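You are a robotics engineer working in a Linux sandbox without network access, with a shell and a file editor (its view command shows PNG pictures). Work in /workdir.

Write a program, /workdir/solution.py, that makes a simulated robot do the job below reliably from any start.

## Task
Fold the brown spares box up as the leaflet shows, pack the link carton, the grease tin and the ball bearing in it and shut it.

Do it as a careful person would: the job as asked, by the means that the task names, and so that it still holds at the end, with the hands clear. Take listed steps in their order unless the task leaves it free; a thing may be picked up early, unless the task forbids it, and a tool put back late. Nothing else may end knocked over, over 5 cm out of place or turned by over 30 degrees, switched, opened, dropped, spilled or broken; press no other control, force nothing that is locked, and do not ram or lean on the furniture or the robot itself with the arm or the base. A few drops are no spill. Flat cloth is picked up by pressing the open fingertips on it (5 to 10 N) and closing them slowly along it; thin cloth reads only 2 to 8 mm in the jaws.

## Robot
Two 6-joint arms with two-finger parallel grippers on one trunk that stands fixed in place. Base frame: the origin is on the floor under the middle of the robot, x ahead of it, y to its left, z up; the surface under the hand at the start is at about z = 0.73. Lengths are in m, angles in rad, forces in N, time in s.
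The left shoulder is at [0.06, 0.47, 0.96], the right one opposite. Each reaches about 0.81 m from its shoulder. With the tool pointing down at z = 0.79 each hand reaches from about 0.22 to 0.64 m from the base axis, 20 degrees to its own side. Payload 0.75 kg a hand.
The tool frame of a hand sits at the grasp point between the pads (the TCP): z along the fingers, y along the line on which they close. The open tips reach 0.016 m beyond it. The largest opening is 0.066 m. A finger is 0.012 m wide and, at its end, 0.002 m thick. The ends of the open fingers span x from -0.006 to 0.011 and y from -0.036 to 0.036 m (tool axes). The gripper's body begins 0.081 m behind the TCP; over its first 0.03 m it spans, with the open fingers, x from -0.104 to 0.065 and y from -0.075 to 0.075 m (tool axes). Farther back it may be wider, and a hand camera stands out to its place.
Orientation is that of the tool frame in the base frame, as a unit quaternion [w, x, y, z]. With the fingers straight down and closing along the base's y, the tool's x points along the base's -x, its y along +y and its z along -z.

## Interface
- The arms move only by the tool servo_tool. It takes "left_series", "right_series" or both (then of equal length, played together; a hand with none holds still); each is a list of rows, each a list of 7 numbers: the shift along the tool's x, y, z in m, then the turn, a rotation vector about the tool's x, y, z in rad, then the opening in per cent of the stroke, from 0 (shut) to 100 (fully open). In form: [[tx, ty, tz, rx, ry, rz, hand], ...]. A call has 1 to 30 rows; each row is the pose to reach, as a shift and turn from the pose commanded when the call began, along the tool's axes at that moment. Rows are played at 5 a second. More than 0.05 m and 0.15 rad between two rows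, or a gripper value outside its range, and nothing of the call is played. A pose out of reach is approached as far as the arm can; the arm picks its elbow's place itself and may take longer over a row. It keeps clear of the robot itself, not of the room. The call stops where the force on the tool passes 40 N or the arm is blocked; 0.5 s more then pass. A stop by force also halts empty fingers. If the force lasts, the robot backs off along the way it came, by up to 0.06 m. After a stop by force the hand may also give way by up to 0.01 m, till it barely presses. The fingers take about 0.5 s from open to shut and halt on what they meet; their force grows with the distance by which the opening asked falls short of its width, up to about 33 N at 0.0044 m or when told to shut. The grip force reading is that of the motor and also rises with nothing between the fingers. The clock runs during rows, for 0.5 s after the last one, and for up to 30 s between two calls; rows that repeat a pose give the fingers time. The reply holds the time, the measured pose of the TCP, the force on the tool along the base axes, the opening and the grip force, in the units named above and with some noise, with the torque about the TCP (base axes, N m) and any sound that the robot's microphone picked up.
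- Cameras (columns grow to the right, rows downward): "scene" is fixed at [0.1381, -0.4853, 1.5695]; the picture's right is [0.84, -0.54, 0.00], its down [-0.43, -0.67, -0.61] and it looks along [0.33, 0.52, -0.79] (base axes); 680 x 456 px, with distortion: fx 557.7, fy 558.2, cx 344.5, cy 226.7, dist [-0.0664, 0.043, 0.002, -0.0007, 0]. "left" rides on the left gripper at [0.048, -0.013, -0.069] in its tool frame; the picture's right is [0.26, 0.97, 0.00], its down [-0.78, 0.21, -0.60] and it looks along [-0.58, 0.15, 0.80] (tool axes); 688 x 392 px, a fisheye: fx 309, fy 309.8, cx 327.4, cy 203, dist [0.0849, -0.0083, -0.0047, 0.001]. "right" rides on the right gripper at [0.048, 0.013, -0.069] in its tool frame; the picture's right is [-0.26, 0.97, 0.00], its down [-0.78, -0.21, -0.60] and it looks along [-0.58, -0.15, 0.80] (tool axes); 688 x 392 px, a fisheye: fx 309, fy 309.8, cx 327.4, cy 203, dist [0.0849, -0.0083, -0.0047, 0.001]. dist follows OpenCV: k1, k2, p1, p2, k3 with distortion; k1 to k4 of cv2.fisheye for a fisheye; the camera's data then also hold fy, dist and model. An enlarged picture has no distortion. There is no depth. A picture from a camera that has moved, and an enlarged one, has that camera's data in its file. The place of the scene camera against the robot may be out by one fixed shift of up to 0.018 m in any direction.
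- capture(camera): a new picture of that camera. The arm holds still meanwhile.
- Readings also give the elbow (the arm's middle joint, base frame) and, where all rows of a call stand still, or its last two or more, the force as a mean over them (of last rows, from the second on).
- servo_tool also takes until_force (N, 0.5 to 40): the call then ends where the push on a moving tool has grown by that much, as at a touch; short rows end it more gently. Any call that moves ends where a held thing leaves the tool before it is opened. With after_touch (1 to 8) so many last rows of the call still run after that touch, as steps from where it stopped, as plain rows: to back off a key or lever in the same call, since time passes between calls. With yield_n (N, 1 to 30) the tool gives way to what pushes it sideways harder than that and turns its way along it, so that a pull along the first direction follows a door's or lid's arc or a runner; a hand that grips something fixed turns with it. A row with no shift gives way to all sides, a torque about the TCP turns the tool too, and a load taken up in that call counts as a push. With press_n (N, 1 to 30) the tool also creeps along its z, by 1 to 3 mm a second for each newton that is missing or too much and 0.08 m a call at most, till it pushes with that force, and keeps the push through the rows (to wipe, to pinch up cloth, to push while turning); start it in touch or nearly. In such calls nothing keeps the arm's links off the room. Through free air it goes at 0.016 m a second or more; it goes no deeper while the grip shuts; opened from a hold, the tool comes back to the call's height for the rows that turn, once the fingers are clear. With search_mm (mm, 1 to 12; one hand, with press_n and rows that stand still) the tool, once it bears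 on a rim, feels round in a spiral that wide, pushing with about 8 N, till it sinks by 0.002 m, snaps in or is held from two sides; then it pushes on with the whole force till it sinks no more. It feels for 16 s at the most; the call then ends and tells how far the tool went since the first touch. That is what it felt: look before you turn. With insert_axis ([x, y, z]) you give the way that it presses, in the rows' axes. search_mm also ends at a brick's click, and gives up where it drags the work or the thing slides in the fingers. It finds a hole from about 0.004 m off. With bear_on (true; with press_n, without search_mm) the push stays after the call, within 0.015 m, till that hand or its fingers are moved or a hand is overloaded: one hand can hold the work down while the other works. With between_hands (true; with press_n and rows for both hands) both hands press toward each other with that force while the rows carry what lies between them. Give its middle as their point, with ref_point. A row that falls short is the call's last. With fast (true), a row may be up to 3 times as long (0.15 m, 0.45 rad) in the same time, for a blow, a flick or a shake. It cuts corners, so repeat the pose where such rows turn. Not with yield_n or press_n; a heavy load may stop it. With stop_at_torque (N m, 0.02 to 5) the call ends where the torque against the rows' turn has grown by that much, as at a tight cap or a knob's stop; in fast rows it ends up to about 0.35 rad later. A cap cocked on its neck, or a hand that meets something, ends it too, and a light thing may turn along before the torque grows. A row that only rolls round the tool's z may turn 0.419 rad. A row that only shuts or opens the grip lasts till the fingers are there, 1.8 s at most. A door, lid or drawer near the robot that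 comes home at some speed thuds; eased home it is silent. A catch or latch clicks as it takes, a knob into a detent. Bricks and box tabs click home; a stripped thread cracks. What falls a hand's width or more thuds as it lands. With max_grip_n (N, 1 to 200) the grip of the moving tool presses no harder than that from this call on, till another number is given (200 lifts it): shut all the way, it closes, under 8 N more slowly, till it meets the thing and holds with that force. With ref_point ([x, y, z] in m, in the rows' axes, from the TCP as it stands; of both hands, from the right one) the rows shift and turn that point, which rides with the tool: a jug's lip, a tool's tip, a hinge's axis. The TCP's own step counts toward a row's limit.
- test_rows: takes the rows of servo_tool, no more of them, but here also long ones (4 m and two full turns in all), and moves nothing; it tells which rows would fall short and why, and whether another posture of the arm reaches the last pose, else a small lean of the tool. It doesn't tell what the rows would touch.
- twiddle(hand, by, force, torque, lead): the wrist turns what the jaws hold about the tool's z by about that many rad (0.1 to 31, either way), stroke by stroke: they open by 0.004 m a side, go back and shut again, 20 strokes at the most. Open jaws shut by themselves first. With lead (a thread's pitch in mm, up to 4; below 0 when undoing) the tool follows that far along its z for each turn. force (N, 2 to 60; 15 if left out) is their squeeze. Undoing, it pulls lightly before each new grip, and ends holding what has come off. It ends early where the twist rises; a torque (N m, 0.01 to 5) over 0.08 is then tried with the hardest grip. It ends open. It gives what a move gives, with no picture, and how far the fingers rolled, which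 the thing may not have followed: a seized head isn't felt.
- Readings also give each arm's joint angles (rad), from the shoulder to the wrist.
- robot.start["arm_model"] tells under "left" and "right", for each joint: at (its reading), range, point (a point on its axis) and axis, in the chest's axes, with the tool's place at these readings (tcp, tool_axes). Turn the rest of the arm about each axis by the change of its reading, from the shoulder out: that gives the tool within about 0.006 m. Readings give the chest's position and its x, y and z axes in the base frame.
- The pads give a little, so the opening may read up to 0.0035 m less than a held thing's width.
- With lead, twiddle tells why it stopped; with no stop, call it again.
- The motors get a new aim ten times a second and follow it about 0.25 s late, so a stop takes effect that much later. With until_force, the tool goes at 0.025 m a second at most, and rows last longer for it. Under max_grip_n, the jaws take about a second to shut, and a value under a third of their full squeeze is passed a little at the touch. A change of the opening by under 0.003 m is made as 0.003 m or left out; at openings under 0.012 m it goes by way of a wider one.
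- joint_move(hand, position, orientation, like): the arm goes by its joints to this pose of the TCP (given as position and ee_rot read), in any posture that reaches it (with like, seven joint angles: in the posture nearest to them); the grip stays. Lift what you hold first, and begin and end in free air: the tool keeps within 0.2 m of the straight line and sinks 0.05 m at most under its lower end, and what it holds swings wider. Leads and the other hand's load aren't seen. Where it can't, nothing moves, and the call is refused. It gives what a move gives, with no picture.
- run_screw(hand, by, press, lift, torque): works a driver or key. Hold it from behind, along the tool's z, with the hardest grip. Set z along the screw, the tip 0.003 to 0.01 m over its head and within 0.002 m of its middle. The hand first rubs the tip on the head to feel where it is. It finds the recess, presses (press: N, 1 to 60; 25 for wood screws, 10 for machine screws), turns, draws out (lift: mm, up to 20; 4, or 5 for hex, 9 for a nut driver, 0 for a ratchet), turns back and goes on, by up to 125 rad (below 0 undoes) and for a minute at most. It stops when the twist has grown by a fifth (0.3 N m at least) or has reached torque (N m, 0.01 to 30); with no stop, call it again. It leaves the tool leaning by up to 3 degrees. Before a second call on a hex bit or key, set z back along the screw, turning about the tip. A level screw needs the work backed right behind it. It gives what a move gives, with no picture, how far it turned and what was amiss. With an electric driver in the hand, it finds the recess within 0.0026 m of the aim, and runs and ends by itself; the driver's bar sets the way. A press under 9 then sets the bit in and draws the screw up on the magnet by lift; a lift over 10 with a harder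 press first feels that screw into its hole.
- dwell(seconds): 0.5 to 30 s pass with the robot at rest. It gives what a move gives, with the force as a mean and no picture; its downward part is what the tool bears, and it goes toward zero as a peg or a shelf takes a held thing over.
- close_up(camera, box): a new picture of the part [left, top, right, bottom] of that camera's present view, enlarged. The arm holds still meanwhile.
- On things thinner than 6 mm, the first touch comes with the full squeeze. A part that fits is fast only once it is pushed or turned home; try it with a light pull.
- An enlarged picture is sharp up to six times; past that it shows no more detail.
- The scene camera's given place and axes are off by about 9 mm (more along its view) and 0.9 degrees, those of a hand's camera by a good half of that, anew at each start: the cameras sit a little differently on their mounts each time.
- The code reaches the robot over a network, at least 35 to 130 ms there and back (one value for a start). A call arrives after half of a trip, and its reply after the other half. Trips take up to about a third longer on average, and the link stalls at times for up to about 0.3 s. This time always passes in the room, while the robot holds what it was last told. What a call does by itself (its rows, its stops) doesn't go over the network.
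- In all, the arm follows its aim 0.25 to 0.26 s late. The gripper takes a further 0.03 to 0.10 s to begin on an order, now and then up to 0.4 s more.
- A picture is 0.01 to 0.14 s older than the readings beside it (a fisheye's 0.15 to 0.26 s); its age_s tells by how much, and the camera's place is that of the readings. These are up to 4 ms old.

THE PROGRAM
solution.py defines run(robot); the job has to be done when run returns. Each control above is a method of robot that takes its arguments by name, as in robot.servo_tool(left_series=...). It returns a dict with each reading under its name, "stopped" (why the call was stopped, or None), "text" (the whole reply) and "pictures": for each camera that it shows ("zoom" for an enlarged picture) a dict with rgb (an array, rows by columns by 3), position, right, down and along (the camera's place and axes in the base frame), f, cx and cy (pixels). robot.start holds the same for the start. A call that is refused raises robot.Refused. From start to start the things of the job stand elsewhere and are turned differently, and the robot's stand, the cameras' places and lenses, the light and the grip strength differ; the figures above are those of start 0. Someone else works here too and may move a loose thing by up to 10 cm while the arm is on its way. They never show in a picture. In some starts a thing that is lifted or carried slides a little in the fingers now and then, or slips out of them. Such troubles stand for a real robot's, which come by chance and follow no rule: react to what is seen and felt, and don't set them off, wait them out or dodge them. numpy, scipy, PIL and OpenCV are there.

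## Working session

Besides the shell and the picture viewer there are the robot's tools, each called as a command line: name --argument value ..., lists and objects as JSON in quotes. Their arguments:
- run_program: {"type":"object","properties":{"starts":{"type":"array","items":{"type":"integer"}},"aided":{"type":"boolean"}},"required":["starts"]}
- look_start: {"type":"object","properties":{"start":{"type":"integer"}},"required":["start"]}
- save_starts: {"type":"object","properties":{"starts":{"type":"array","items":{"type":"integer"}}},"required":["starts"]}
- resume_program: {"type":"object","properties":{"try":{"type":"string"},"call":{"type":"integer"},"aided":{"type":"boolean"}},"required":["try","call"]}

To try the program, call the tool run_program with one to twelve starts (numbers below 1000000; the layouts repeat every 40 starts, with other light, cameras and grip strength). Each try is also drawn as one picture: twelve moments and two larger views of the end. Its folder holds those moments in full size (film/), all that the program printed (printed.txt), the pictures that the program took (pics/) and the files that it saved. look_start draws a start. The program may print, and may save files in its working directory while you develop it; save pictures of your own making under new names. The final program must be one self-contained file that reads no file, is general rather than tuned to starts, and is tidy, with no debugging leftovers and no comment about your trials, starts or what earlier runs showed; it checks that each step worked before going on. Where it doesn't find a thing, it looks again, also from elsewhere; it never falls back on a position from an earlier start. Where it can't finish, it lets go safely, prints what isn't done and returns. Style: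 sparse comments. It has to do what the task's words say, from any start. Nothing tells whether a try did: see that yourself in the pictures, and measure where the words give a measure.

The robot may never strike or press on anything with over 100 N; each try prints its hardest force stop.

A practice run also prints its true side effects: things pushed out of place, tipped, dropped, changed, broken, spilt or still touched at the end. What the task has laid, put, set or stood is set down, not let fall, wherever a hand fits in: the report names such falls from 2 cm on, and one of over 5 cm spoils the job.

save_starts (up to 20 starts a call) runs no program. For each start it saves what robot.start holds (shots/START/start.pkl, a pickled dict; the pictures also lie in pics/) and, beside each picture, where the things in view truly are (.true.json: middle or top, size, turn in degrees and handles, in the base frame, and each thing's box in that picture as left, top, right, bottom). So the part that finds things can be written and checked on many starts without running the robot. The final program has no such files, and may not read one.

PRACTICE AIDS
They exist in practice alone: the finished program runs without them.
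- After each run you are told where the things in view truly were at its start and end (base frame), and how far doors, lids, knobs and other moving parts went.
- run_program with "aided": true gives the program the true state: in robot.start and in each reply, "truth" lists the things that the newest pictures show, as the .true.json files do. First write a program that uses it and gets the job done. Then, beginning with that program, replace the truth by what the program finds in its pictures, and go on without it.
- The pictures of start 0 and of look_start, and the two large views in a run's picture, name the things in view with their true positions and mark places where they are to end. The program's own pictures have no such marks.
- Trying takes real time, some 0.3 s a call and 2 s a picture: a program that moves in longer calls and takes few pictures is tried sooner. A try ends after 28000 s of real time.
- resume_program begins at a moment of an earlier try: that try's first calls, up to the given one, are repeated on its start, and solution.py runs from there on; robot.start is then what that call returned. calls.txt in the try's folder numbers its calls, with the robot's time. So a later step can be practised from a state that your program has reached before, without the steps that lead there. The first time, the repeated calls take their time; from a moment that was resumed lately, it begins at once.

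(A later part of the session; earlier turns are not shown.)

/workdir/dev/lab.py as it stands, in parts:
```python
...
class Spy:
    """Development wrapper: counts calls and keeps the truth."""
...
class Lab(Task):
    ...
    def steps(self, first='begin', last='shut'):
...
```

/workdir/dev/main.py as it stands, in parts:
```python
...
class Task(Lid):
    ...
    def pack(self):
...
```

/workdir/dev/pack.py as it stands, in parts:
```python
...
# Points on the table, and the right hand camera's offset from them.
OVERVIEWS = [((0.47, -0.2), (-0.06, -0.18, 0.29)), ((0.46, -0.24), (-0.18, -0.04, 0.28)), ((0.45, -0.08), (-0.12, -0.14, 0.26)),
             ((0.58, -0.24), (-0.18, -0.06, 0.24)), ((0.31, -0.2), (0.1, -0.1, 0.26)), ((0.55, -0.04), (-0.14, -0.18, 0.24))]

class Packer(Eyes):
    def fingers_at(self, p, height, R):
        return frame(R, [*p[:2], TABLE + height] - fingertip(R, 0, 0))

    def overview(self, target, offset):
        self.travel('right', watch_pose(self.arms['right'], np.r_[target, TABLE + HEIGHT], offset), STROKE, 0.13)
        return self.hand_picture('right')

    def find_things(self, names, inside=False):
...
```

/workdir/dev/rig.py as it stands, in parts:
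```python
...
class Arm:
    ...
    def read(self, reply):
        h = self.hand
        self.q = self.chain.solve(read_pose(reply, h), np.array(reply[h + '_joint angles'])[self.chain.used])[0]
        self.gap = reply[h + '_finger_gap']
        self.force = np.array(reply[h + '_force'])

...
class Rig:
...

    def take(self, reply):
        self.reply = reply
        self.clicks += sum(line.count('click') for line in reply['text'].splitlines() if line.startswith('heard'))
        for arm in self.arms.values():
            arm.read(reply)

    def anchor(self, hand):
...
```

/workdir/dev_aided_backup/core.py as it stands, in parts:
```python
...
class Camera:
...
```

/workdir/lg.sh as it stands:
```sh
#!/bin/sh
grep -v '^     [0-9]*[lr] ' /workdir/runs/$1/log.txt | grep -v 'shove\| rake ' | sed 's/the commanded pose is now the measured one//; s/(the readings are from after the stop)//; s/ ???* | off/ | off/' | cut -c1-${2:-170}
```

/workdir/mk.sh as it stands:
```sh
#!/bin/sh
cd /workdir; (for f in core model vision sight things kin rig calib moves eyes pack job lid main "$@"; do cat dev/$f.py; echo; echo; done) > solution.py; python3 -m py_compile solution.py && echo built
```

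```bash
cd /workdir; python3 - <<'E'
import re
p='dev/pack.py'; s=open(p).read()
i=s.index('OVERVIEWS = ['); j=s.index('class Packer')
s=s[:i]+"""OVERVIEWS = [((0.47, -0.2), (-0.06, -0.18, 0.29)), ((0.46, -0.24), (-0.18, -0.04, 0.28)), ((0.38, -0.04), (-0.1, -0.02, 0.3)),
             ((0.46, 0.0), (-0.06, -0.18, 0.29)), ((0.54, -0.04), (-0.18, -0.04, 0.28)), ((0.34, -0.08), (-0.1, -0.02, 0.3)),
             ((0.54, -0.2), (-0.18, -0.04, 0.28))]


"""+s[j:]
open(p,'w').write(s)
E
cat > dev/x.py <<'E'
def run(robot):
    return Lab(Spy(robot)).steps()
E
./mk.sh lab x
```

```text
built
```

run_program --starts '[7,33,1,9,14,20]' --aided true

```text
start 7: the program ran to its end; ended at 9 s after 6 calls; force stops 0; side effects: none; picture: runs/076_start7/film.png
truly, at the start (base frame, m): brown spares box middle [0.455, 0.155, 0.731], turned 20.0 degrees; link carton middle [0.491, -0.114, 0.739], turned -174.0 degrees; brown spares box inside top [0.454, 0.156, 0.733], turned 20.0 degrees; grease tin middle [0.482, -0.203, 0.739], turned 105.0 degrees; ball bearing middle [0.363, -0.122, 0.739], turned 3.0 degrees; brown spares box left side middle [0.355, 0.118, 0.731], turned to 0.0 degrees (shut 90.0, open 0.0); brown spares box left front ear middle [0.394, 0.013, 0.731], turned to -0.0 degrees (shut 90.0, open 0.0); brown spares box left back ear middle [0.316, 0.222, 0.731], turned to 0.0 degrees (shut 90.0, open 0.0); brown spares box front wall middle [0.493, 0.05, 0.731], turned to -0.0 degrees (shut 90.0, open 0.0); brown spares box wall top middle [0.503, 0.023, 0.731], turned to -0.0 degrees (shut 90.0, open 0.0); brown spares box back wall middle [0.416, 0.26, 0.731], turned to -0.0 degrees (shut 90.0, open 0.0); wheel fork middle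 [0.454, -0.389, 0.751], turned -88.0 degrees; wheel fork middle [0.324, -0.387, 0.751], turned -92.0 degrees; brown spares box inner wall middle [0.513, -0.003, 0.731], turned to -0.0 degrees (shut 90.0, open 0.0); brown spares box right side middle [0.555, 0.192, 0.731], turned to -0.0 degrees (shut 90.0, open 0.0); brown spares box left lid wing middle [0.288, 0.329, 0.731], turned to 0.0 degrees (shut 90.0, open 0.0)
truly, at the end (base frame, m): brown spares box middle [0.455, 0.155, 0.731], turned 20.0 degrees; link carton middle [0.491, -0.114, 0.739], turned -174.0 degrees; brown spares box inside top [0.454, 0.156, 0.733], turned 20.0 degrees; grease tin middle [0.482, -0.203, 0.739], turned 105.0 degrees; ball bearing middle [0.363, -0.122, 0.739], turned 3.0 degrees; brown spares box left back ear middle [0.316, 0.222, 0.731], turned to 0.0 degrees (shut 90.0, open 0.0); brown spares box back wall middle [0.416, 0.26, 0.731], turned to -0.0 degrees (shut 90.0, open 0.0); brown spares box left side middle [0.355, 0.118, 0.731], turned to 0.0 degrees (shut 90.0, open 0.0); brown spares box left lid wing middle [0.288, 0.329, 0.731], turned to 0.0 degrees (shut 90.0, open 0.0); brown spares box lid middle [0.379, 0.36, 0.731], turned to -0.0 degrees (shut 90.0, open 0.0); brown spares box right back ear middle [0.516, 0.296, 0.731], turned to 0.0 degrees (shut 90.0, open 0.0); brown spares box right side middle [0.555, 0.192, 0.731], turned to -0.0 degrees (shut 90.0, open 0.0); brown spares box left front ear middle [0.394, 0.013, 0.731], turned to -0.0 degrees (shut 90.0, open 0.0); brown spares box front wall middle [0.493, 0.05, 0.731], turned to -0.0 degrees (shut 90.0, open 0.0); wheel fork middle [0.324, -0.461, 0.751], turned -87.0 degrees; brown spares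 box right lid wing middle [0.469, 0.396, 0.731], turned to 0.0 degrees (shut 90.0, open 0.0)
truly, parts that move: brown spares box left side turns from 90 (shut) to 0 (open) degrees: 0 at the start, 0 to 0 on the way, 0 at the end; brown spares box left front ear turns from 90 (shut) to 0 (open) degrees: -0 at the start, -0 to -0 on the way, -0 at the end; brown spares box left back ear turns from 90 (shut) to 0 (open) degrees: 0 at the start, 0 to 0 on the way, 0 at the end; brown spares box front wall turns from 90 (shut) to 0 (open) degrees: -0 at the start, -0 to -0 on the way, -0 at the end; brown spares box wall top turns from 90 (shut) to 0 (open) degrees: -0 at the start, -0 to -0 on the way, -0 at the end; brown spares box back wall turns from 90 (shut) to 0 (open) degrees: -0 at the start, -0 to -0 on the way, -0 at the end; brown spares box inner wall turns from 90 (shut) to 0 (open) degrees: -0 at the start, -0 to -0 on the way, -0 at the end; brown spares box right side turns from 90 (shut) to 0 (open) degrees: -0 at the start, -0 to -0 on the way, -0 at the end
Traceback (most recent call last):
  File "solution.py", line 1973, in steps
    getattr(self, step)()
    ~~~~~~~~~~~~~~~~~~~^^
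  File "solution.py", line 1662, in begin
    self.box = calibrate(self)
               ~~~~~~~~~^^^^^^
  File "solution.py", line 961, in calibrate
    view = dict(hand=h, cam=rig.hand_picture(h), q=arm.q)
                            ~~~~~~~~~~~~~~~~^^^
  File "solution.py", line 1911, in hand_picture
    cam = super().hand_picture(hand); cam.meta = (self.robot.file, cam.T, self.arms[hand].mount, self.arms[hand].gap); self.cams = {**getattr(self, 'cams', {}), hand: cam.meta}; return cam
  File "solution.py", line 833, in hand_picture
    self.take(self.robot.capture(camera=hand))
    ~~~~~~~~~^^^^^^^^^^^^^^^^^^^^^^^^^^^^^^^^^
  File "solution.py", line 777, in take
    arm.read(reply)
    ~~~~~~~~^^^^^^^
  File "solution.py", line 736, in read
    self.q = self.chain.solve(read_pose(reply, h), np.array(reply[h + '_joint angles'])[self.chain.used])[0]
                              ~~~~~~~~~^^^^^^^^^^
  File "solution.py", line 59, in read_pose
    w, x, y, z = reply[hand + '_ee_rot']
                 ~~~~~^^^^^^^^^^^^^^^^^^
KeyError: 'left_ee_rot'

start 33: the program ran to its end; ended at 9 s after 6 calls; force stops 0; side effects: none; picture: runs/076_start33/film.png
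truly, at the start (base frame, m): brown spares box middle [0.409, 0.002, 0.731], turned 20.0 degrees; link carton middle [0.621, -0.299, 0.739], turned -25.0 degrees; brown spares box inside top [0.409, 0.004, 0.733], turned 20.0 degrees; grease tin middle [0.455, -0.3, 0.739], turned 28.0 degrees; ball bearing middle [0.293, -0.247, 0.739], turned -70.0 degrees; brown spares box back wall middle [0.371, 0.107, 0.731], turned to -0.0 degrees (shut 90.0, open 0.0); brown spares box left back ear middle [0.271, 0.07, 0.731], turned to 0.0 degrees (shut 90.0, open 0.0); wheel fork middle [0.404, -0.539, 0.751], turned -88.0 degrees; brown spares box left side middle [0.309, -0.034, 0.731], turned to 0.0 degrees (shut 90.0, open 0.0); brown spares box lid middle [0.334, 0.207, 0.731], turned to 0.0 degrees (shut 90.0, open 0.0); brown spares box right back ear middle [0.471, 0.144, 0.731], turned to 0.0 degrees (shut 90.0, open 0.0); brown spares box left lid wing middle [0.243, 0.177, 0.731], turned to 0.0 degrees (shut 90.0, open 0.0); brown spares box right side middle [0.51, 0.039, 0.731], turned to -0.0 degrees (shut 90.0, open 0.0); wheel fork middle [0.274, -0.537, 0.751], turned -92.0 degrees; wheel fork middle [0.404, -0.609, 0.751], turned -93.0 degrees; brown spares box front wall middle [0.448, -0.103, 0.731], turned to -0.0 degrees (shut 90.0, open 0.0)
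truly, at the end (base frame, m): brown spares box middle [0.409, 0.002, 0.731], turned 20.0 degrees; link carton middle [0.621, -0.299, 0.739], turned -25.0 degrees; brown spares box inside top [0.409, 0.004, 0.733], turned 20.0 degrees; grease tin middle [0.455, -0.3, 0.739], turned 28.0 degrees; ball bearing middle [0.293, -0.247, 0.739], turned -70.0 degrees; brown spares box left lid wing middle [0.243, 0.177, 0.731], turned to 0.0 degrees (shut 90.0, open 0.0); brown spares box left back ear middle [0.271, 0.07, 0.731], turned to 0.0 degrees (shut 90.0, open 0.0); brown spares box lid middle [0.334, 0.207, 0.731], turned to 0.0 degrees (shut 90.0, open 0.0); brown spares box back wall middle [0.371, 0.107, 0.731], turned to -0.0 degrees (shut 90.0, open 0.0); brown spares box lid flap middle [0.299, 0.303, 0.731], turned to 0.0 degrees (shut 90.0, open 0.0); brown spares box right lid wing middle [0.423, 0.244, 0.731], turned to 0.0 degrees (shut 90.0, open 0.0); brown spares box left side middle [0.309, -0.034, 0.731], turned to 0.0 degrees (shut 90.0, open 0.0); brown spares box right back ear middle [0.471, 0.144, 0.731], turned to 0.0 degrees (shut 90.0, open 0.0); wheel fork middle [0.274, -0.537, 0.751], turned -92.0 degrees; wheel fork middle [0.274, -0.611, 0.751], turned -87.0 degrees; brown spares box right side middle [0.51, 0.039, 0.731], turned to -0.0 degrees (shut 90.0, open 0.0)
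truly, parts that move: brown spares box back wall turns from 90 (shut) to 0 (open) degrees: -0 at the start, -0 to -0 on the way, -0 at the end; brown spares box left back ear turns from 90 (shut) to 0 (open) degrees: 0 at the start, 0 to 0 on the way, 0 at the end; brown spares box left side turns from 90 (shut) to 0 (open) degrees: 0 at the start, 0 to 0 on the way, 0 at the end; brown spares box lid turns from 90 (shut) to 0 (open) degrees: 0 at the start, 0 to 0 on the way, 0 at the end; brown spares box right back ear turns from 90 (shut) to 0 (open) degrees: 0 at the start, 0 to 0 on the way, 0 at the end; brown spares box left lid wing turns from 90 (shut) to 0 (open) degrees: 0 at the start, 0 to 0 on the way, 0 at the end; brown spares box right side turns from 90 (shut) to 0 (open) degrees: -0 at the start, -0 to -0 on the way, -0 at the end; brown spares box front wall turns from 90 (shut) to 0 (open) degrees: -0 at the start, -0 to -0 on the way, -0 at the end
Traceback (most recent call last):
  File "solution.py", line 1973, in steps
    getattr(self, step)()
    ~~~~~~~~~~~~~~~~~~~^^
  File "solution.py", line 1662, in begin
    self.box = calibrate(self)
               ~~~~~~~~~^^^^^^
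  File "solution.py", line 961, in calibrate
    view = dict(hand=h, cam=rig.hand_picture(h), q=arm.q)
                            ~~~~~~~~~~~~~~~~^^^
  File "solution.py", line 1911, in hand_picture
    cam = super().hand_picture(hand); cam.meta = (self.robot.file, cam.T, self.arms[hand].mount, self.arms[hand].gap); self.cams = {**getattr(self, 'cams', {}), hand: cam.meta}; return cam
  File "solution.py", line 833, in hand_picture
    self.take(self.robot.capture(camera=hand))
    ~~~~~~~~~^^^^^^^^^^^^^^^^^^^^^^^^^^^^^^^^^
  File "solution.py", line 777, in take
    arm.read(reply)
    ~~~~~~~~^^^^^^^
  File "solution.py", line 736, in read
    self.q = self.chain.solve(read_pose(reply, h), np.array(reply[h + '_joint angles'])[self.chain.used])[0]
                              ~~~~~~~~~^^^^^^^^^^
  File "solution.py", line 59, in read_pose
    w, x, y, z = reply[hand + '_ee_rot']
                 ~~~~~^^^^^^^^^^^^^^^^^^
KeyError: 'left_ee_rot'

start 1: the program ran to its end; ended at 8 s after 6 calls; force stops 0; side effects: none; picture: runs/076_start1/film.png
truly, at the start (base frame, m): brown spares box middle [0.433, 0.145, 0.731], turned -10.0 degrees; link carton middle [0.551, -0.076, 0.739], turned -150.0 degrees; brown spares box inside top [0.434, 0.147, 0.733], turned -10.0 degrees; grease tin middle [0.52, -0.209, 0.739], turned -54.0 degrees; ball bearing middle [0.391, -0.121, 0.739], turned 62.0 degrees; brown spares box left side middle [0.329, 0.164, 0.731], turned to -0.0 degrees (shut 90.0, open 0.0); brown spares box front wall middle [0.413, 0.035, 0.731], turned to -0.0 degrees (shut 90.0, open 0.0); brown spares box left front ear middle [0.309, 0.054, 0.731], turned to -0.0 degrees (shut 90.0, open 0.0); brown spares box wall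 top middle [0.408, 0.007, 0.731], turned to -0.0 degrees (shut 90.0, open 0.0); brown spares box back wall middle [0.453, 0.255, 0.731], turned to -0.0 degrees (shut 90.0, open 0.0); brown spares box right side middle [0.538, 0.126, 0.731], turned to -0.0 degrees (shut 90.0, open 0.0); brown spares box left back ear middle [0.349, 0.274, 0.731], turned to 0.0 degrees (shut 90.0, open 0.0); brown spares box inner wall middle [0.403, -0.02, 0.731], turned to 0.0 degrees (shut 90.0, open 0.0); brown spares box right front ear middle [0.518, 0.015, 0.731], turned to -0.0 degrees (shut 90.0, open 0.0); brown spares box right back ear middle [0.558, 0.236, 0.731], turned to 0.0 degrees (shut 90.0, open 0.0); brown spares box lid middle [0.473, 0.36, 0.731], turned to 0.0 degrees (shut 90.0, open 0.0)
truly, at the end (base frame, m): brown spares box middle [0.433, 0.145, 0.731], turned -10.0 degrees; link carton middle [0.551, -0.076, 0.739], turned -150.0 degrees; brown spares box inside top [0.434, 0.147, 0.733], turned -10.0 degrees; grease tin middle [0.52, -0.209, 0.739], turned -54.0 degrees; ball bearing middle [0.391, -0.121, 0.739], turned 62.0 degrees; brown spares box left back ear middle [0.349, 0.274, 0.731], turned to 0.0 degrees (shut 90.0, open 0.0); brown spares box left side middle [0.329, 0.164, 0.731], turned to -0.0 degrees (shut 90.0, open 0.0); brown spares box back wall middle [0.453, 0.255, 0.731], turned to -0.0 degrees (shut 90.0, open 0.0); brown spares box left lid wing middle [0.378, 0.38, 0.731], turned to 0.0 degrees (shut 90.0, open 0.0); brown spares box lid middle [0.473, 0.36, 0.731], turned to 0.0 degrees (shut 90.0, open 0.0); brown spares box right back ear middle [0.558, 0.236, 0.731], turned to 0.0 degrees (shut 90.0, open 0.0); brown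 spares box left front ear middle [0.309, 0.054, 0.731], turned to -0.0 degrees (shut 90.0, open 0.0); brown spares box right side middle [0.538, 0.126, 0.731], turned to -0.0 degrees (shut 90.0, open 0.0); brown spares box front wall middle [0.413, 0.035, 0.731], turned to -0.0 degrees (shut 90.0, open 0.0); wheel fork middle [0.324, -0.461, 0.751], turned -87.0 degrees; brown spares box right lid wing middle [0.568, 0.346, 0.731], turned to 0.0 degrees (shut 90.0, open 0.0)
truly, parts that move: brown spares box left side turns from 90 (shut) to 0 (open) degrees: -0 at the start, -0 to -0 on the way, -0 at the end; brown spares box front wall turns from 90 (shut) to 0 (open) degrees: -0 at the start, -0 to -0 on the way, -0 at the end; brown spares box left front ear turns from 90 (shut) to 0 (open) degrees: -0 at the start, -0 to -0 on the way, -0 at the end; brown spares box wall top turns from 90 (shut) to 0 (open) degrees: -0 at the start, -0 to -0 on the way, -0 at the end; brown spares box back wall turns from 90 (shut) to 0 (open) degrees: -0 at the start, -0 to -0 on the way, -0 at the end; brown spares box right side turns from 90 (shut) to 0 (open) degrees: -0 at the start, -0 to -0 on the way, -0 at the end; brown spares box left back ear turns from 90 (shut) to 0 (open) degrees: 0 at the start, 0 to 0 on the way, 0 at the end; brown spares box inner wall turns from 90 (shut) to 0 (open) degrees: 0 at the start, 0 to 0 on the way, 0 at the end
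Traceback (most recent call last):
  File "solution.py", line 1973, in steps
    getattr(self, step)()
    ~~~~~~~~~~~~~~~~~~~^^
  File "solution.py", line 1662, in begin
    self.box = calibrate(self)
               ~~~~~~~~~^^^^^^
  File "solution.py", line 961, in calibrate
    view = dict(hand=h, cam=rig.hand_picture(h), q=arm.q)
                            ~~~~~~~~~~~~~~~~^^^
  File "solution.py", line 1911, in hand_picture
    cam = super().hand_picture(hand); cam.meta = (self.robot.file, cam.T, self.arms[hand].mount, self.arms[hand].gap); self.cams = {**getattr(self, 'cams', {}), hand: cam.meta}; return cam
  File "solution.py", line 833, in hand_picture
    self.take(self.robot.capture(camera=hand))
    ~~~~~~~~~^^^^^^^^^^^^^^^^^^^^^^^^^^^^^^^^^
  File "solution.py", line 777, in take
    arm.read(reply)
    ~~~~~~~~^^^^^^^
  File "solution.py", line 736, in read
    self.q = self.chain.solve(read_pose(reply, h), np.array(reply[h + '_joint angles'])[self.chain.used])[0]
                              ~~~~~~~~~^^^^^^^^^^
  File "solution.py", line 59, in read_pose
    w, x, y, z = reply[hand + '_ee_rot']
                 ~~~~~^^^^^^^^^^^^^^^^^^
KeyError: 'left_ee_rot'

start 9: the program ran to its end; ended at 8 s after 6 calls; force stops 0; side effects: none; picture: runs/076_start9/film.png
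truly, at the start (base frame, m): brown spares box middle [0.401, 0.205, 0.731], turned 9.0 degrees; link carton middle [0.564, -0.157, 0.739], turned 20.0 degrees; brown spares box inside top [0.401, 0.207, 0.733], turned 9.0 degrees; grease tin middle [0.37, -0.092, 0.739], turned -45.0 degrees; ball bearing middle [0.343, -0.234, 0.739], turned -154.0 degrees; brown spares box left side middle [0.296, 0.189, 0.731], turned to -0.0 degrees (shut 90.0, open 0.0); brown spares box inner wall middle [0.426, 0.039, 0.731], turned to 0.0 degrees (shut 90.0, open 0.0); brown spares box left front ear middle [0.313, 0.078, 0.731], turned to -0.0 degrees (shut 90.0, open 0.0); brown spares box front wall middle [0.418, 0.095, 0.731], turned to -0.0 degrees (shut 90.0, open 0.0); brown spares box wall top middle [0.422, 0.067, 0.731], turned to -0.0 degrees (shut 90.0, open 0.0); brown spares box left back ear middle [0.279, 0.299, 0.731], turned to 0.0 degrees (shut 90.0, open 0.0); brown spares box back wall middle [0.384, 0.316, 0.731], turned to -0.0 degrees (shut 90.0, open 0.0); brown spares box right side middle [0.507, 0.221, 0.731], turned to -0.0 degrees (shut 90.0, open 0.0); brown spares box right front ear middle [0.523, 0.11, 0.731], turned to -0.0 degrees (shut 90.0, open 0.0); wheel fork middle [0.404, -0.439, 0.751], turned -88.0 degrees; box leaflet middle [0.649, 0.143, 0.873], turned -93.0 degrees
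truly, at the end (base frame, m): brown spares box middle [0.401, 0.205, 0.731], turned 9.0 degrees; link carton middle [0.564, -0.157, 0.739], turned 20.0 degrees; brown spares box inside top [0.401, 0.207, 0.733], turned 9.0 degrees; grease tin middle [0.37, -0.092, 0.739], turned -45.0 degrees; ball bearing middle [0.343, -0.234, 0.739], turned -154.0 degrees; brown spares box back wall middle [0.384, 0.316, 0.731], turned to -0.0 degrees (shut 90.0, open 0.0); brown spares box left back ear middle [0.279, 0.299, 0.731], turned to 0.0 degrees (shut 90.0, open 0.0); brown spares box left side middle [0.296, 0.189, 0.731], turned to -0.0 degrees (shut 90.0, open 0.0); brown spares box right back ear middle [0.49, 0.331, 0.731], turned to 0.0 degrees (shut 90.0, open 0.0); brown spares box right side middle [0.507, 0.221, 0.731], turned to -0.0 degrees (shut 90.0, open 0.0); brown spares box lid middle [0.369, 0.421, 0.731], turned to 0.0 degrees (shut 90.0, open 0.0); brown spares box front wall middle [0.418, 0.095, 0.731], turned to -0.0 degrees (shut 90.0, open 0.0); brown spares box left lid wing middle [0.273, 0.41, 0.731], turned to 0.0 degrees (shut 90.0, open 0.0); brown spares box left front ear middle [0.313, 0.078, 0.731], turned to -0.0 degrees (shut 90.0, open 0.0); brown spares box wall top middle [0.422, 0.067, 0.731], turned to -0.0 degrees (shut 90.0, open 0.0); wheel fork middle [0.274, -0.511, 0.751], turned -87.0 degrees
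truly, parts that move: brown spares box left side turns from 90 (shut) to 0 (open) degrees: -0 at the start, -0 to -0 on the way, -0 at the end; brown spares box inner wall turns from 90 (shut) to 0 (open) degrees: 0 at the start, 0 to 0 on the way, 0 at the end; brown spares box left front ear turns from 90 (shut) to 0 (open) degrees: -0 at the start, -0 to -0 on the way, -0 at the end; brown spares box front wall turns from 90 (shut) to 0 (open) degrees: -0 at the start, -0 to -0 on the way, -0 at the end; brown spares box wall top turns from 90 (shut) to 0 (open) degrees: -0 at the start, -0 to -0 on the way, -0 at the end; brown spares box left back ear turns from 90 (shut) to 0 (open) degrees: 0 at the start, 0 to 0 on the way, 0 at the end; brown spares box back wall turns from 90 (shut) to 0 (open) degrees: -0 at the start, -0 to -0 on the way, -0 at the end; brown spares box right side turns from 90 (shut) to 0 (open) degrees: -0 at the start, -0 to -0 on the way, -0 at the end
Traceback (most recent call last):
  File "solution.py", line 1973, in steps
    getattr(self, step)()
    ~~~~~~~~~~~~~~~~~~~^^
  File "solution.py", line 1662, in begin
    self.box = calibrate(self)
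               ~~~~~~~~~^^^^^^
  File "solution.py", line 961, in calibrate
    view = dict(hand=h, cam=rig.hand_picture(h), q=arm.q)
                            ~~~~~~~~~~~~~~~~^^^
  File "solution.py", line 1911, in hand_picture
    cam = super().hand_picture(hand); cam.meta = (self.robot.file, cam.T, self.arms[hand].mount, self.arms[hand].gap); self.cams = {**getattr(self, 'cams', {}), hand: cam.meta}; return cam
  File "solution.py", line 833, in hand_picture
    self.take(self.robot.capture(camera=hand))
    ~~~~~~~~~^^^^^^^^^^^^^^^^^^^^^^^^^^^^^^^^^
  File "solution.py", line 777, in take
    arm.read(reply)
    ~~~~~~~~^^^^^^^
  File "solution.py", line 736, in read
    self.q = self.chain.solve(read_pose(reply, h), np.array(reply[h + '_joint angles'])[self.chain.used])[0]
                              ~~~~~~~~~^^^^^^^^^^
  File "solution.py", line 59, in read_pose
    w, x, y, z = reply[hand + '_ee_rot']
                 ~~~~~^^^^^^^^^^^^^^^^^^
KeyError: 'left_ee_rot'

start 14: the program ran to its end; ended at 8 s after 6 calls; force stops 0; side effects: none; picture: runs/076_start14/film.png
truly, at the start (base frame, m): brown spares box middle [0.444, 0.09, 0.731], turned 4.0 degrees; link carton middle [0.346, -0.167, 0.739], turned 87.0 degrees; brown spares box inside top [0.444, 0.091, 0.733], turned 4.0 degrees; grease tin middle [0.537, -0.216, 0.739], turned 163.0 degrees; ball bearing middle [0.434, -0.198, 0.739], turned -68.0 degrees; brown spares box inner wall middle [0.457, -0.078, 0.731], turned to 0.0 degrees (shut 90.0, open 0.0); brown spares box left front ear middle [0.346, -0.03, 0.731], turned to -0.0 degrees (shut 90.0, open 0.0); brown spares box wall top middle [0.455, -0.05, 0.731], turned to -0.0 degrees (shut 90.0, open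 0.0); brown spares box front wall middle [0.452, -0.022, 0.731], turned to -0.0 degrees (shut 90.0, open 0.0); brown spares box left side middle [0.338, 0.082, 0.731], turned to 0.0 degrees (shut 90.0, open 0.0); brown spares box left back ear middle [0.33, 0.193, 0.731], turned to 0.0 degrees (shut 90.0, open 0.0); brown spares box back wall middle [0.436, 0.201, 0.731], turned to -0.0 degrees (shut 90.0, open 0.0); brown spares box right front ear middle [0.559, -0.015, 0.731], turned to -0.0 degrees (shut 90.0, open 0.0); brown spares box left lid wing middle [0.332, 0.304, 0.731], turned to 0.0 degrees (shut 90.0, open 0.0); wheel fork middle [0.324, -0.487, 0.751], turned -92.0 degrees; wheel fork middle [0.454, -0.489, 0.751], turned -88.0 degrees
truly, at the end (base frame, m): brown spares box middle [0.444, 0.09, 0.731], turned 4.0 degrees; link carton middle [0.346, -0.167, 0.739], turned 87.0 degrees; brown spares box inside top [0.444, 0.091, 0.733], turned 4.0 degrees; grease tin middle [0.537, -0.216, 0.739], turned 163.0 degrees; ball bearing middle [0.434, -0.198, 0.739], turned -68.0 degrees; brown spares box left back ear middle [0.33, 0.193, 0.731], turned to 0.0 degrees (shut 90.0, open 0.0); brown spares box left lid wing middle [0.332, 0.304, 0.731], turned to 0.0 degrees (shut 90.0, open 0.0); brown spares box left side middle [0.338, 0.082, 0.731], turned to 0.0 degrees (shut 90.0, open 0.0); brown spares box back wall middle [0.436, 0.201, 0.731], turned to -0.0 degrees (shut 90.0, open 0.0); brown spares box lid middle [0.428, 0.307, 0.731], turned to 0.0 degrees (shut 90.0, open 0.0); wheel fork middle [0.324, -0.487, 0.751], turned -92.0 degrees; wheel fork middle [0.324, -0.561, 0.751], turned -87.0 degrees; brown spares box left front ear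 middle [0.346, -0.03, 0.731], turned to -0.0 degrees (shut 90.0, open 0.0); brown spares box right back ear middle [0.542, 0.209, 0.731], turned to 0.0 degrees (shut 90.0, open 0.0); brown spares box lid flap middle [0.421, 0.409, 0.731], turned to 0.0 degrees (shut 90.0, open 0.0); brown spares box right lid wing middle [0.524, 0.318, 0.731], turned to 0.0 degrees (shut 90.0, open 0.0)
truly, parts that move: brown spares box inner wall turns from 90 (shut) to 0 (open) degrees: 0 at the start, 0 to 0 on the way, 0 at the end; brown spares box left front ear turns from 90 (shut) to 0 (open) degrees: -0 at the start, -0 to -0 on the way, -0 at the end; brown spares box wall top turns from 90 (shut) to 0 (open) degrees: -0 at the start, -0 to -0 on the way, -0 at the end; brown spares box front wall turns from 90 (shut) to 0 (open) degrees: -0 at the start, -0 to -0 on the way, -0 at the end; brown spares box left side turns from 90 (shut) to 0 (open) degrees: 0 at the start, 0 to 0 on the way, 0 at the end; brown spares box left back ear turns from 90 (shut) to 0 (open) degrees: 0 at the start, 0 to 0 on the way, 0 at the end; brown spares box back wall turns from 90 (shut) to 0 (open) degrees: -0 at the start, -0 to -0 on the way, -0 at the end; brown spares box right front ear turns from 90 (shut) to 0 (open) degrees: -0 at the start, -0 to -0 on the way, -0 at the end
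Traceback (most recent call last):
  File "solution.py", line 1973, in steps
    getattr(self, step)()
    ~~~~~~~~~~~~~~~~~~~^^
  File "solution.py", line 1662, in begin
    self.box = calibrate(self)
               ~~~~~~~~~^^^^^^
  File "solution.py", line 961, in calibrate
    view = dict(hand=h, cam=rig.hand_picture(h), q=arm.q)
                            ~~~~~~~~~~~~~~~~^^^
  File "solution.py", line 1911, in hand_picture
    cam = super().hand_picture(hand); cam.meta = (self.robot.file, cam.T, self.arms[hand].mount, self.arms[hand].gap); self.cams = {**getattr(self, 'cams', {}), hand: cam.meta}; return cam
  File "solution.py", line 833, in hand_picture
    self.take(self.robot.capture(camera=hand))
    ~~~~~~~~~^^^^^^^^^^^^^^^^^^^^^^^^^^^^^^^^^
  File "solution.py", line 777, in take
    arm.read(reply)
    ~~~~~~~~^^^^^^^
  File "solution.py", line 736, in read
    self.q = self.chain.solve(read_pose(reply, h), np.array(reply[h + '_joint angles'])[self.chain.used])[0]
                              ~~~~~~~~~^^^^^^^^^^
  File "solution.py", line 59, in read_pose
    w, x, y, z = reply[hand + '_ee_rot']
                 ~~~~~^^^^^^^^^^^^^^^^^^
KeyError: 'left_ee_rot'

start 20: the program ran to its end; ended at 8 s after 6 calls; force stops 0; side effects: none; picture: runs/076_start20/film.png
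truly, at the start (base frame, m): brown spares box middle [0.39, 0.158, 0.731], turned -10.0 degrees; link carton middle [0.448, -0.13, 0.739], turned -144.0 degrees; brown spares box inside top [0.39, 0.16, 0.733], turned -10.0 degrees; grease tin middle [0.343, -0.183, 0.739], turned -11.0 degrees; ball bearing middle [0.312, -0.093, 0.739], turned 134.0 degrees; brown spares box back wall middle [0.409, 0.268, 0.731], turned to -0.0 degrees (shut 90.0, open 0.0); brown spares box right back ear middle [0.514, 0.249, 0.731], turned to 0.0 degrees (shut 90.0, open 0.0); brown spares box left back ear middle [0.304, 0.286, 0.731], turned to 0.0 degrees (shut 90.0, open 0.0); brown spares box lid middle [0.427, 0.373, 0.731], turned to 0.0 degrees (shut 90.0, open 0.0); brown spares box right side middle [0.495, 0.14, 0.731], turned to 0.0 degrees (shut 90.0, open 0.0); box leaflet middle [0.659, 0.18, 0.873], turned -90.0 degrees; brown spares box right lid wing middle [0.523, 0.36, 0.731], turned to 0.0 degrees (shut 90.0, open 0.0); brown spares box left side middle [0.285, 0.176, 0.731], turned to -0.0 degrees (shut 90.0, open 0.0); brown spares box inner wall middle [0.361, -0.007, 0.731], turned to 0.0 degrees (shut 90.0, open 0.0); brown spares box left lid wing middle [0.333, 0.393, 0.731], turned to 0.0 degrees (shut 90.0, open 0.0); brown spares box wall top middle [0.366, 0.02, 0.731], turned to -0.0 degrees (shut 90.0, open 0.0)
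truly, at the end (base frame, m): brown spares box middle [0.39, 0.158, 0.731], turned -10.0 degrees; brown spares box inside top [0.39, 0.16, 0.733], turned -10.0 degrees; grease tin middle [0.343, -0.183, 0.739], turned -11.0 degrees; ball bearing middle [0.312, -0.093, 0.739], turned 134.0 degrees; brown spares box left back ear middle [0.304, 0.286, 0.731], turned to 0.0 degrees (shut 90.0, open 0.0); brown spares box left side middle [0.285, 0.176, 0.731], turned to -0.0 degrees (shut 90.0, open 0.0); brown spares box back wall middle [0.409, 0.268, 0.731], turned to -0.0 degrees (shut 90.0, open 0.0); brown spares box left lid wing middle [0.333, 0.393, 0.731], turned to 0.0 degrees (shut 90.0, open 0.0); brown spares box lid middle [0.427, 0.373, 0.731], turned to 0.0 degrees (shut 90.0, open 0.0); brown spares box left front ear middle [0.266, 0.066, 0.731], turned to -0.0 degrees (shut 90.0, open 0.0); brown spares box right back ear middle [0.514, 0.249, 0.731], turned to 0.0 degrees (shut 90.0, open 0.0); wheel fork middle [0.274, -0.461, 0.751], turned -87.0 degrees; brown spares box front wall middle [0.371, 0.048, 0.731], turned to -0.0 degrees (shut 90.0, open 0.0); brown spares box right side middle [0.495, 0.14, 0.731], turned to 0.0 degrees (shut 90.0, open 0.0); brown spares box wall top middle [0.366, 0.02, 0.731], turned to -0.0 degrees (shut 90.0, open 0.0); brown spares box right lid wing middle [0.523, 0.36, 0.731], turned to 0.0 degrees (shut 90.0, open 0.0)
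truly, parts that move: brown spares box back wall turns from 90 (shut) to 0 (open) degrees: -0 at the start, -0 to -0 on the way, -0 at the end; brown spares box right back ear turns from 90 (shut) to 0 (open) degrees: 0 at the start, 0 to 0 on the way, 0 at the end; brown spares box left back ear turns from 90 (shut) to 0 (open) degrees: 0 at the start, 0 to 0 on the way, 0 at the end; brown spares box lid turns from 90 (shut) to 0 (open) degrees: 0 at the start, 0 to 0 on the way, 0 at the end; brown spares box right side turns from 90 (shut) to 0 (open) degrees: 0 at the start, 0 to 0 on the way, 0 at the end; brown spares box right lid wing turns from 90 (shut) to 0 (open) degrees: 0 at the start, 0 to 0 on the way, 0 at the end; brown spares box left side turns from 90 (shut) to 0 (open) degrees: -0 at the start, -0 to -0 on the way, -0 at the end; brown spares box inner wall turns from 90 (shut) to 0 (open) degrees: 0 at the start, 0 to 0 on the way, 0 at the end
Traceback (most recent call last):
  File "solution.py", line 1973, in steps
    getattr(self, step)()
    ~~~~~~~~~~~~~~~~~~~^^
  File "solution.py", line 1662, in begin
    self.box = calibrate(self)
               ~~~~~~~~~^^^^^^
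  File "solution.py", line 961, in calibrate
    view = dict(hand=h, cam=rig.hand_picture(h), q=arm.q)
                            ~~~~~~~~~~~~~~~~^^^
  File "solution.py", line 1911, in hand_picture
    cam = super().hand_picture(hand); cam.meta = (self.robot.file, cam.T, self.arms[hand].mount, self.arms[hand].gap); self.cams = {**getattr(self, 'cams', {}), hand: cam.meta}; return cam
  File "solution.py", line 833, in hand_picture
    self.take(self.robot.capture(camera=hand))
    ~~~~~~~~~^^^^^^^^^^^^^^^^^^^^^^^^^^^^^^^^^
  File "solution.py", line 777, in take
    arm.read(reply)
    ~~~~~~~~^^^^^^^
  File "solution.py", line 736, in read
    self.q = self.chain.solve(read_pose(reply, h), np.array(reply[h + '_joint angles'])[self.chain.used])[0]
                              ~~~~~~~~~^^^^^^^^^^
  File "solution.py", line 59, in read_pose
    w, x, y, z = reply[hand + '_ee_rot']
                 ~~~~~^^^^^^^^^^^^^^^^^^
KeyError: 'left_ee_rot'
```

```bash
cd /workdir; python3 - <<'E'
p='dev/rig.py'; s=open(p).read()
s=s.replace("""    def take(self, reply):
        self.reply = reply
        self.clicks += sum(line.count('click') for line in reply['text'].splitlines() if line.startswith('heard'))
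        for arm in self.arms.values():
            arm.read(reply)
""","""    def listen(self, reply):
        self.clicks += sum(line.count('click') for line in reply['text'].splitlines() if line.startswith('heard'))
        return reply

    def take(self, reply):
        self.reply = self.listen(reply)
        for arm in self.arms.values():
            arm.read(reply)
""")
s=s.replace("""        self.take(self.robot.capture(camera=hand))
        cam, arm = Camera(self.reply['pictures'][hand]), self.arms[hand]
""","""        cam, arm = Camera(self.listen(self.robot.capture(camera=hand))['pictures'][hand]), self.arms[hand]
""")
open(p,'w').write(s)
E
./mk.sh lab x
```

```text
built
```

run_program --starts '[7]' --aided true

```text
start 7: the program ran to its end; ended at 1710 s after 808 calls; force stops 0; side effects: none; picture: runs/077_start7/film.png
truly, at the start (base frame, m): brown spares box middle [0.455, 0.155, 0.731], turned 20.0 degrees; link carton middle [0.491, -0.114, 0.739], turned -174.0 degrees; brown spares box inside top [0.454, 0.156, 0.733], turned 20.0 degrees; grease tin middle [0.482, -0.203, 0.739], turned 105.0 degrees; ball bearing middle [0.363, -0.122, 0.739], turned 3.0 degrees; brown spares box left side middle [0.355, 0.118, 0.731], turned to 0.0 degrees (shut 90.0, open 0.0); brown spares box left front ear middle [0.394, 0.013, 0.731], turned to -0.0 degrees (shut 90.0, open 0.0); brown spares box left back ear middle [0.316, 0.222, 0.731], turned to 0.0 degrees (shut 90.0, open 0.0); brown spares box front wall middle [0.493, 0.05, 0.731], turned to -0.0 degrees (shut 90.0, open 0.0); brown spares box wall top middle [0.503, 0.023, 0.731], turned to -0.0 degrees (shut 90.0, open 0.0); brown spares box back wall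 middle [0.416, 0.26, 0.731], turned to -0.0 degrees (shut 90.0, open 0.0); wheel fork middle [0.454, -0.389, 0.751], turned -88.0 degrees; wheel fork middle [0.324, -0.387, 0.751], turned -92.0 degrees; brown spares box inner wall middle [0.513, -0.003, 0.731], turned to -0.0 degrees (shut 90.0, open 0.0); brown spares box right side middle [0.555, 0.192, 0.731], turned to -0.0 degrees (shut 90.0, open 0.0); brown spares box left lid wing middle [0.288, 0.329, 0.731], turned to 0.0 degrees (shut 90.0, open 0.0)
truly, at the end (base frame, m): brown spares box middle [0.414, -0.128, 0.731], turned 1.0 degrees; brown spares box inside top [0.414, -0.127, 0.733], turned 1.0 degrees; wheel fork middle [0.324, -0.461, 0.751], turned -87.0 degrees; wheel fork middle [0.324, -0.387, 0.751], turned -92.0 degrees; wheel fork middle [0.454, -0.459, 0.751], turned -93.0 degrees; wheel fork middle [0.454, -0.389, 0.751], turned -88.0 degrees; polish bottle middle [0.45, 0.718, 0.77], turned -90.0 degrees; felt wheel middle [0.372, 0.754, 0.739], turned 90.0 degrees; compound bar middle [0.455, 0.789, 0.766], turned -98.0 degrees; brown spares box left front ear middle [0.362, -0.213, 0.757], turned to 89.6 degrees (shut 90.0, open 0.0); brown spares box wall top middle [0.415, -0.212, 0.782], turned to 79.1 degrees (shut 90.0, open 0.0); brown spares box front wall middle [0.415, -0.215, 0.757], turned to 89.5 degrees (shut 90.0, open 0.0); brown spares box inner wall middle [0.415, -0.208, 0.758], turned to 100.0 degrees (shut 90.0, open 0.0); felt wheel middle [0.372, 0.837, 0.739], turned 90.0 degrees; brown spares box lid flap middle [0.415, -0.204, 0.758], turned to 86.8 degrees (shut 90.0, open 0.0); compound bar middle [0.455, 0.857, 0.766], turned -84.0 degrees
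truly, parts that move: brown spares box left side turns from 90 (shut) to 0 (open) degrees: 0 at the start, 0 to 156.9 on the way, 89.4 at the end; brown spares box left front ear turns from 90 (shut) to 0 (open) degrees: -0 at the start, -65.6 to 141.4 on the way, 89.6 at the end; brown spares box left back ear turns from 90 (shut) to 0 (open) degrees: 0 at the start, -65.5 to 172 on the way, 92 at the end; brown spares box front wall turns from 90 (shut) to 0 (open) degrees: -0 at the start, -0.2 to 91.8 on the way, 89.5 at the end; brown spares box wall top turns from 90 (shut) to 0 (open) degrees: -0 at the start, -0 to 97.2 on the way, 79.1 at the end; brown spares box back wall turns from 90 (shut) to 0 (open) degrees: -0 at the start, -1 to 90.6 on the way, 87.9 at the end; brown spares box inner wall turns from 90 (shut) to 0 (open) degrees: -0 at the start, -0 to 112.6 on the way, 100 at the end; brown spares box right side turns from 90 (shut) to 0 (open) degrees: -0 at the start, -0 to 159.2 on the way, 89.4 at the end
done 808 1710
```

```bash
cd /workdir; ./lg.sh 077_start7 190
```

```text
[42 82s] edges [ 0.3   -0.268] views [('l', 136, 12.1), ('l', 177, 6.3), ('l', 161, 7.5), ('l', 160, 5.1)]
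[88 151s]     fit 0.97
[88 151s]   look (0.456 0.149 20) |  | off -0 -0 0.2
[88 151s] === checkpoint raise_panels
[88 151s] slide the box to its place #0
[110 201s]     fit 0.96
[110 201s]   look (0.422 0.169 4) |  | off 13 -6 4.6
[110 201s] slide the box to its place #1
[132 248s]     fit 0.96
[132 248s]   look (0.416 0.170 2) |  | off 11 -4 2.8
[132 248s] prise up the bend #0
[150 291s]     fit 0.97
[150 291s]   look (0.415 0.182 2) | inner=16 | off -0 11 0.3
[150 291s] prise up the side- #0
[166 330s]     fit 0.94
[166 330s]   look (0.427 0.184 3) | side-=21 | off 13 1 1.3
[166 330s] prise up the side+ #0
[166 330s] slide the box to its place #0
[189 378s]     fit 0.94
[189 378s]   look (0.413 0.171 1) |  | off 8 -3 2.5
  TEXT 202 heard: thud
[206 419s]     fit 0.94
[210 430s]     fit 0.92
[210 430s]   look (0.371 0.200 13) | side+=19 | off -42 29 11.9
[210 430s] === checkpoint fold_sides
[210 430s] fold a side up #0
[210 430s] slide the box to its place #0
[235 492s]     fit 0.96
[235 492s]   look (0.409 0.143 1) |  | off 0 -3 1.7
[246 522s]   peek top tip [-46.1  19.   18.5] F [-6.  -3.6  8. ] gap 66 | bear-=-66 fear-=-66 side-=157 | off 0 -1 0.4
[255 540s]     fit 0.96
[255 540s]   look (0.409 0.144 1) WRONG bear-:-41/-35 | bear-=-35 fear-=-35 side-=92 | off 1 -1 -0.1
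[255 540s] fold a side up #0
[264 569s]   peek top tip [46.4 18.4 17.3] F [ 8.9 -1.3 10.1] gap 66 | bear+=-73 fear+=-73 side+=159 | off 0 -2 0.3
[273 588s]     fit 0.95
[273 588s]   look (0.409 0.144 1) WRONG bear-:-40/-35 bend:12/16 | bear+=-39 fear+=-39 side+=93 | off 0 -1 0.6
[273 588s] === checkpoint fold_ears
[273 588s] fold the back ears in #0
[281 610s]   peek top tip [-44.5  58.9  21.8] F [-1.9  2.   2.2] gap 0 | bear-=124 fear-=-30 side-=81 | off -2 -1 3.0
[286 620s]   peek top tip [56.4 56.  23.7] F [-1.7  2.3  1.1] gap 0 | bear+=0 bear-=64 side+=122 side-=83 | off -9 -2 9.8
[296 639s]     fit 0.94
[296 639s]   look (0.396 0.144 12) WRONG bend:10/16 | side+=93 | off -9 -1 10.3
[296 639s] fold the back ears in #1
[296 639s] slide the box to its place #0
[318 687s]     fit 0.96
[318 687s]   look (0.411 0.141 3) WRONG bend:11/16 |  | off 3 -5 3.4
[318 687s] slide the box to its place #1
[341 734s]     fit 0.97
[341 734s]   look (0.412 0.143 2) WRONG bend:11/16 |  | off 7 -3 2.7
[350 755s]   peek top tip [51.2 57.1 21.4] F [-2.7  2.9  0.2] gap 0 | bear+=132 side+=84 | off 2 -0 -1.1
[360 773s]     fit 0.96
[360 773s]   look (0.413 0.142 1) WRONG bend:11/16 | bear+=69 | off 2 1 -1.3
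[360 773s] fold the front ears in #0
[360 773s] slide the box to its place #0
[375 802s]     fit 0.97
[375 802s]   look (0.409 0.093 1) WRONG bend:10/16 |  | off 3 -0 0.7
[382 822s]   peek top tip [-57.3 -54.1  24.2] F [-1.5 -3.9  2.4] gap 0 | fear-=141 side-=72 | off 2 -2 0.4
[387 833s]   peek top tip [ 56.4 -55.8  24.7] F [-3.2 -4.6  2.1] gap 0 | fear+=140 fear-=73 side-=74 | off 2 -2 -0.2
[397 852s]     fit 0.99
[397 852s]   look (0.409 0.091 -0) WRONG bend:11/16 | fear+=73 | off 2 -2 0.2
[397 852s] set the sides upright #0
[416 894s]     fit 0.97
[416 894s]   look (0.410 0.092 0) WRONG bend:12/16 | side+=92 side-=92 | off 2 1 -0.2
[416 894s] === checkpoint fold_front
[416 894s] crease the inner wall #0
[425 916s]   peek top tip [ -34.3 -111.7   34.4] F [ -8.2 -15.5  14.3] gap 15 | inner=39 top=97 | off 1 -3 1.3
[434 934s]     fit 0.96
[434 934s]   look (0.413 0.091 0) | inner=20 top=50 | off 1 -3 1.3
[434 934s] raise the front wall #0
[443 956s]   peek lift tip [ -8.2 -95.8  81. ] F [-1.2 -9.1 -3.5] gap 2 | fear+=86 fear-=86 front=75 inner=5 side+=81 side-=81 top=20 | off 3 -3 1.5
[454 976s]     fit 0.96
[454 976s]   look (0.416 0.089 0) | fear+=73 fear-=74 front=36 inner=14 top=37 | off 3 -3 1.3
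[454 976s] roll the inner wall in #0
[465 998s]   peek (87, 163) tip [-25.  -49.3  69.5] F [ -5.3 -10.4   5.5] gap 56 | fear+=100 fear-=100 front=92 inner=20 top=47 | off 2 -2 1.4
  TEXT 468 stopped in row 5 (right hand): the held thing left the tool; 
[470 1004s]   peek (89, 215) tip [-22.6 -52.2  35.5] F [ 1.1 -2.9 -1.5] gap 37 | fear+=89 fear-=89 front=87 inner=66 side+=86 side-=86 top=61 | off 2 0 0.7
  TEXT 471 stopped in row 4 (right hand): the held thing left the tool; 
  TEXT 473 stopped in row 3 (right hand): the held thing left the tool; 
[476 1010s]   peek (90, 270) tip [-24.6 -68.4  27.9] F [ -3.8 -10.3   1.5] gap 15 | front=89 inner=80 side+=89 side-=89 top=85 | off 1 3 0.1
  TEXT 483 heard: click, click
[486 1025s]   peek out tip [-48.6 -52.6  92.2] F [-0.5 -0.2 -2.3] gap 25 | inner=100 top=80 | off 1 3 -0.1
[514 1068s]     fit 0.95
[514 1068s]   look (0.414 0.091 -1) WRONG fear-:84/90 bend:189/179 |  | off 3 2 0.2
[514 1068s] === checkpoint crease_ears
[514 1068s] crease the back ears #0
[523 1090s]   peek pinched tip [-76.8  41.8  20.1] F [ 2.4 -2.9  0.7] gap 8 | bear-=172 | off 2 -2 -0.6
[528 1100s]   peek pinched tip [80.  41.9 19.9] F [-1.1  2.8  0. ] gap 9 | bear+=172 bear-=93 | off 1 -2 -0.2
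[538 1122s]     fit 0.86
[538 1122s]   look (0.412 0.091 -1) | bear+=92 | off 1 -2 -0.5
[538 1122s] === checkpoint pack
[546 1139s]     fit 0.88
[546 1139s]   look (0.412 0.091 -1) |  | off -0 -2 0.2
[546 1139s] slide the box to its place #0
[560 1167s]     fit 0.89
[560 1167s]   look (0.409 -0.041 0) |  | off 4 -0 0.8
[562 1171s] packing: astray [] outside ['grease tin', 'ball bearing', 'link carton'] 179 196 280
[581 1206s]     fit 0.91
[581 1206s]   look (0.410 -0.041 -0) |  | off 1 -2 0.1
[587 1218s]     found after 6 calls
[587 1218s] packing: astray [] outside ['ball bearing', 'link carton'] 2 196 279
[607 1258s]     fit 0.92
[607 1258s]   look (0.410 -0.041 -0) |  | off -0 -1 0.3
[609 1264s] packing: astray [] outside ['link carton'] 3 1 280
[628 1301s]     fit 0.89
[628 1301s]   look (0.410 -0.041 -0) |  | off -0 -1 0.3
[630 1307s] packing: astray [] outside [] 3 1 3
[630 1307s] === checkpoint raise_lid_panels
[630 1307s] slide the box to its place #0
[645 1338s]     fit 0.93
[645 1338s]   look (0.414 -0.091 1) |  | off 2 2 0.9
[645 1338s] prise up the wing- #0
[661 1376s]     fit 0.96
[661 1376s]   look (0.416 -0.092 -2) | wing-=28 | off 4 -3 -2.2
[661 1376s] prise up the wing+ #0
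[678 1416s]     fit 0.96
[678 1416s]   look (0.412 -0.095 1) | wing+=28 | off -2 -4 3.2
[678 1416s] prise up the flap #0
[694 1454s]     fit 0.97
[694 1454s]   look (0.413 -0.105 1) | flap=27 | off 2 -12 0.5
[694 1454s] === checkpoint fold_lid_panels
[694 1454s] fold a wing up #0
[694 1454s] slide the box to its place #0
[707 1481s]     fit 0.97
[707 1481s]   look (0.411 -0.124 2) |  | off 3 -1 0.6
[718 1509s]   peek top tip [ 41.  253.5   8.5] F [ 0.4  1.3 19.8] gap 65 | wing+=172 | off 1 -1 0.4
[727 1529s]     fit 0.96
[727 1529s]   look (0.411 -0.125 2) WRONG flap:32/27 | wing+=102 | off 1 -1 0.5
[727 1529s] fold a wing up #0
[737 1557s]   peek top tip [-45.  259.3   7.9] F [-3.8  2.8 15.3] gap 66 | wing-=172 | off 1 0 -0.0
[746 1576s]     fit 0.96
[746 1576s]   look (0.411 -0.124 2) WRONG flap:34/27 | wing-=102 | off 0 0 -0.3
[746 1576s] fold the flap up #0
[754 1596s]   peek top tip [ -0.9 284.2  28.4] F [0.1 5.1 3. ] gap 39 | flap=123 | off 1 -0 0.4
[763 1615s]     fit 0.96
[763 1615s]   look (0.411 -0.124 2) | flap=65 | off 1 -0 0.3
[763 1615s] === checkpoint shut
[763 1615s] shut the lid #0
[774 1639s]   peek lifted tip [  1.2 205.6 195.7] F [-2.8  6.3 -1.7] gap 2 | flap=47 lid=13 | off 1 -11 0.6
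[779 1647s]     fit 0.95
[779 1647s]   look (0.410 -0.126 2) | flap=65 | off 1 1 0.6
[782 1659s]   peek 122 tip [ -4.1  34.8 144.5] F [-2.5  3.9  1.6] gap 40 | back=91 lid=29 | off 2 -1 0.2
[787 1670s]     fit 0.75
[787 1670s]   look (0.413 -0.131 1) WRONG back:96/91 lid:57/63 | lid=63 | off 1 -2 0.6
[790 1677s]   peek engaged tip [  0.6 -59.1 104.9] F [2.7 1.5 0. ] gap 42 | lid=66 | off 2 -1 0.5
[793 1681s]   peek behind tip [ 0.2 91.  38.4] F [-2.4  3.6  1.3] gap 51 |  | off 2 -1 0.5
[795 1684s]   peek short -0.1 tip [  0.2 -70.5  79.2] F [ 0.5 -3.2  3.1] gap 31 | flap=108 lid=73 | off 2 -2 0.6
[797 1686s]   peek tuck tip [ -0.2 -75.7  55.2] F [ 0.1 -1.9  1.7] gap 34 | flap=103 lid=81 | off 2 -3 0.5
[799 1690s]   peek shut tip [ -1.5 -49.8  50.6] F [-3.8 -2.9  2.6] gap 36 | back=88 flap=87 lid=93 | off 2 -3 0.5
[808 1710s]     fit 0.73
[808 1710s]   look (0.415 -0.138 0) POSE [ 0.2 -4.1] -0.7 |  | off 2 -3 0.6
[808 1710s] === checkpoint end
```

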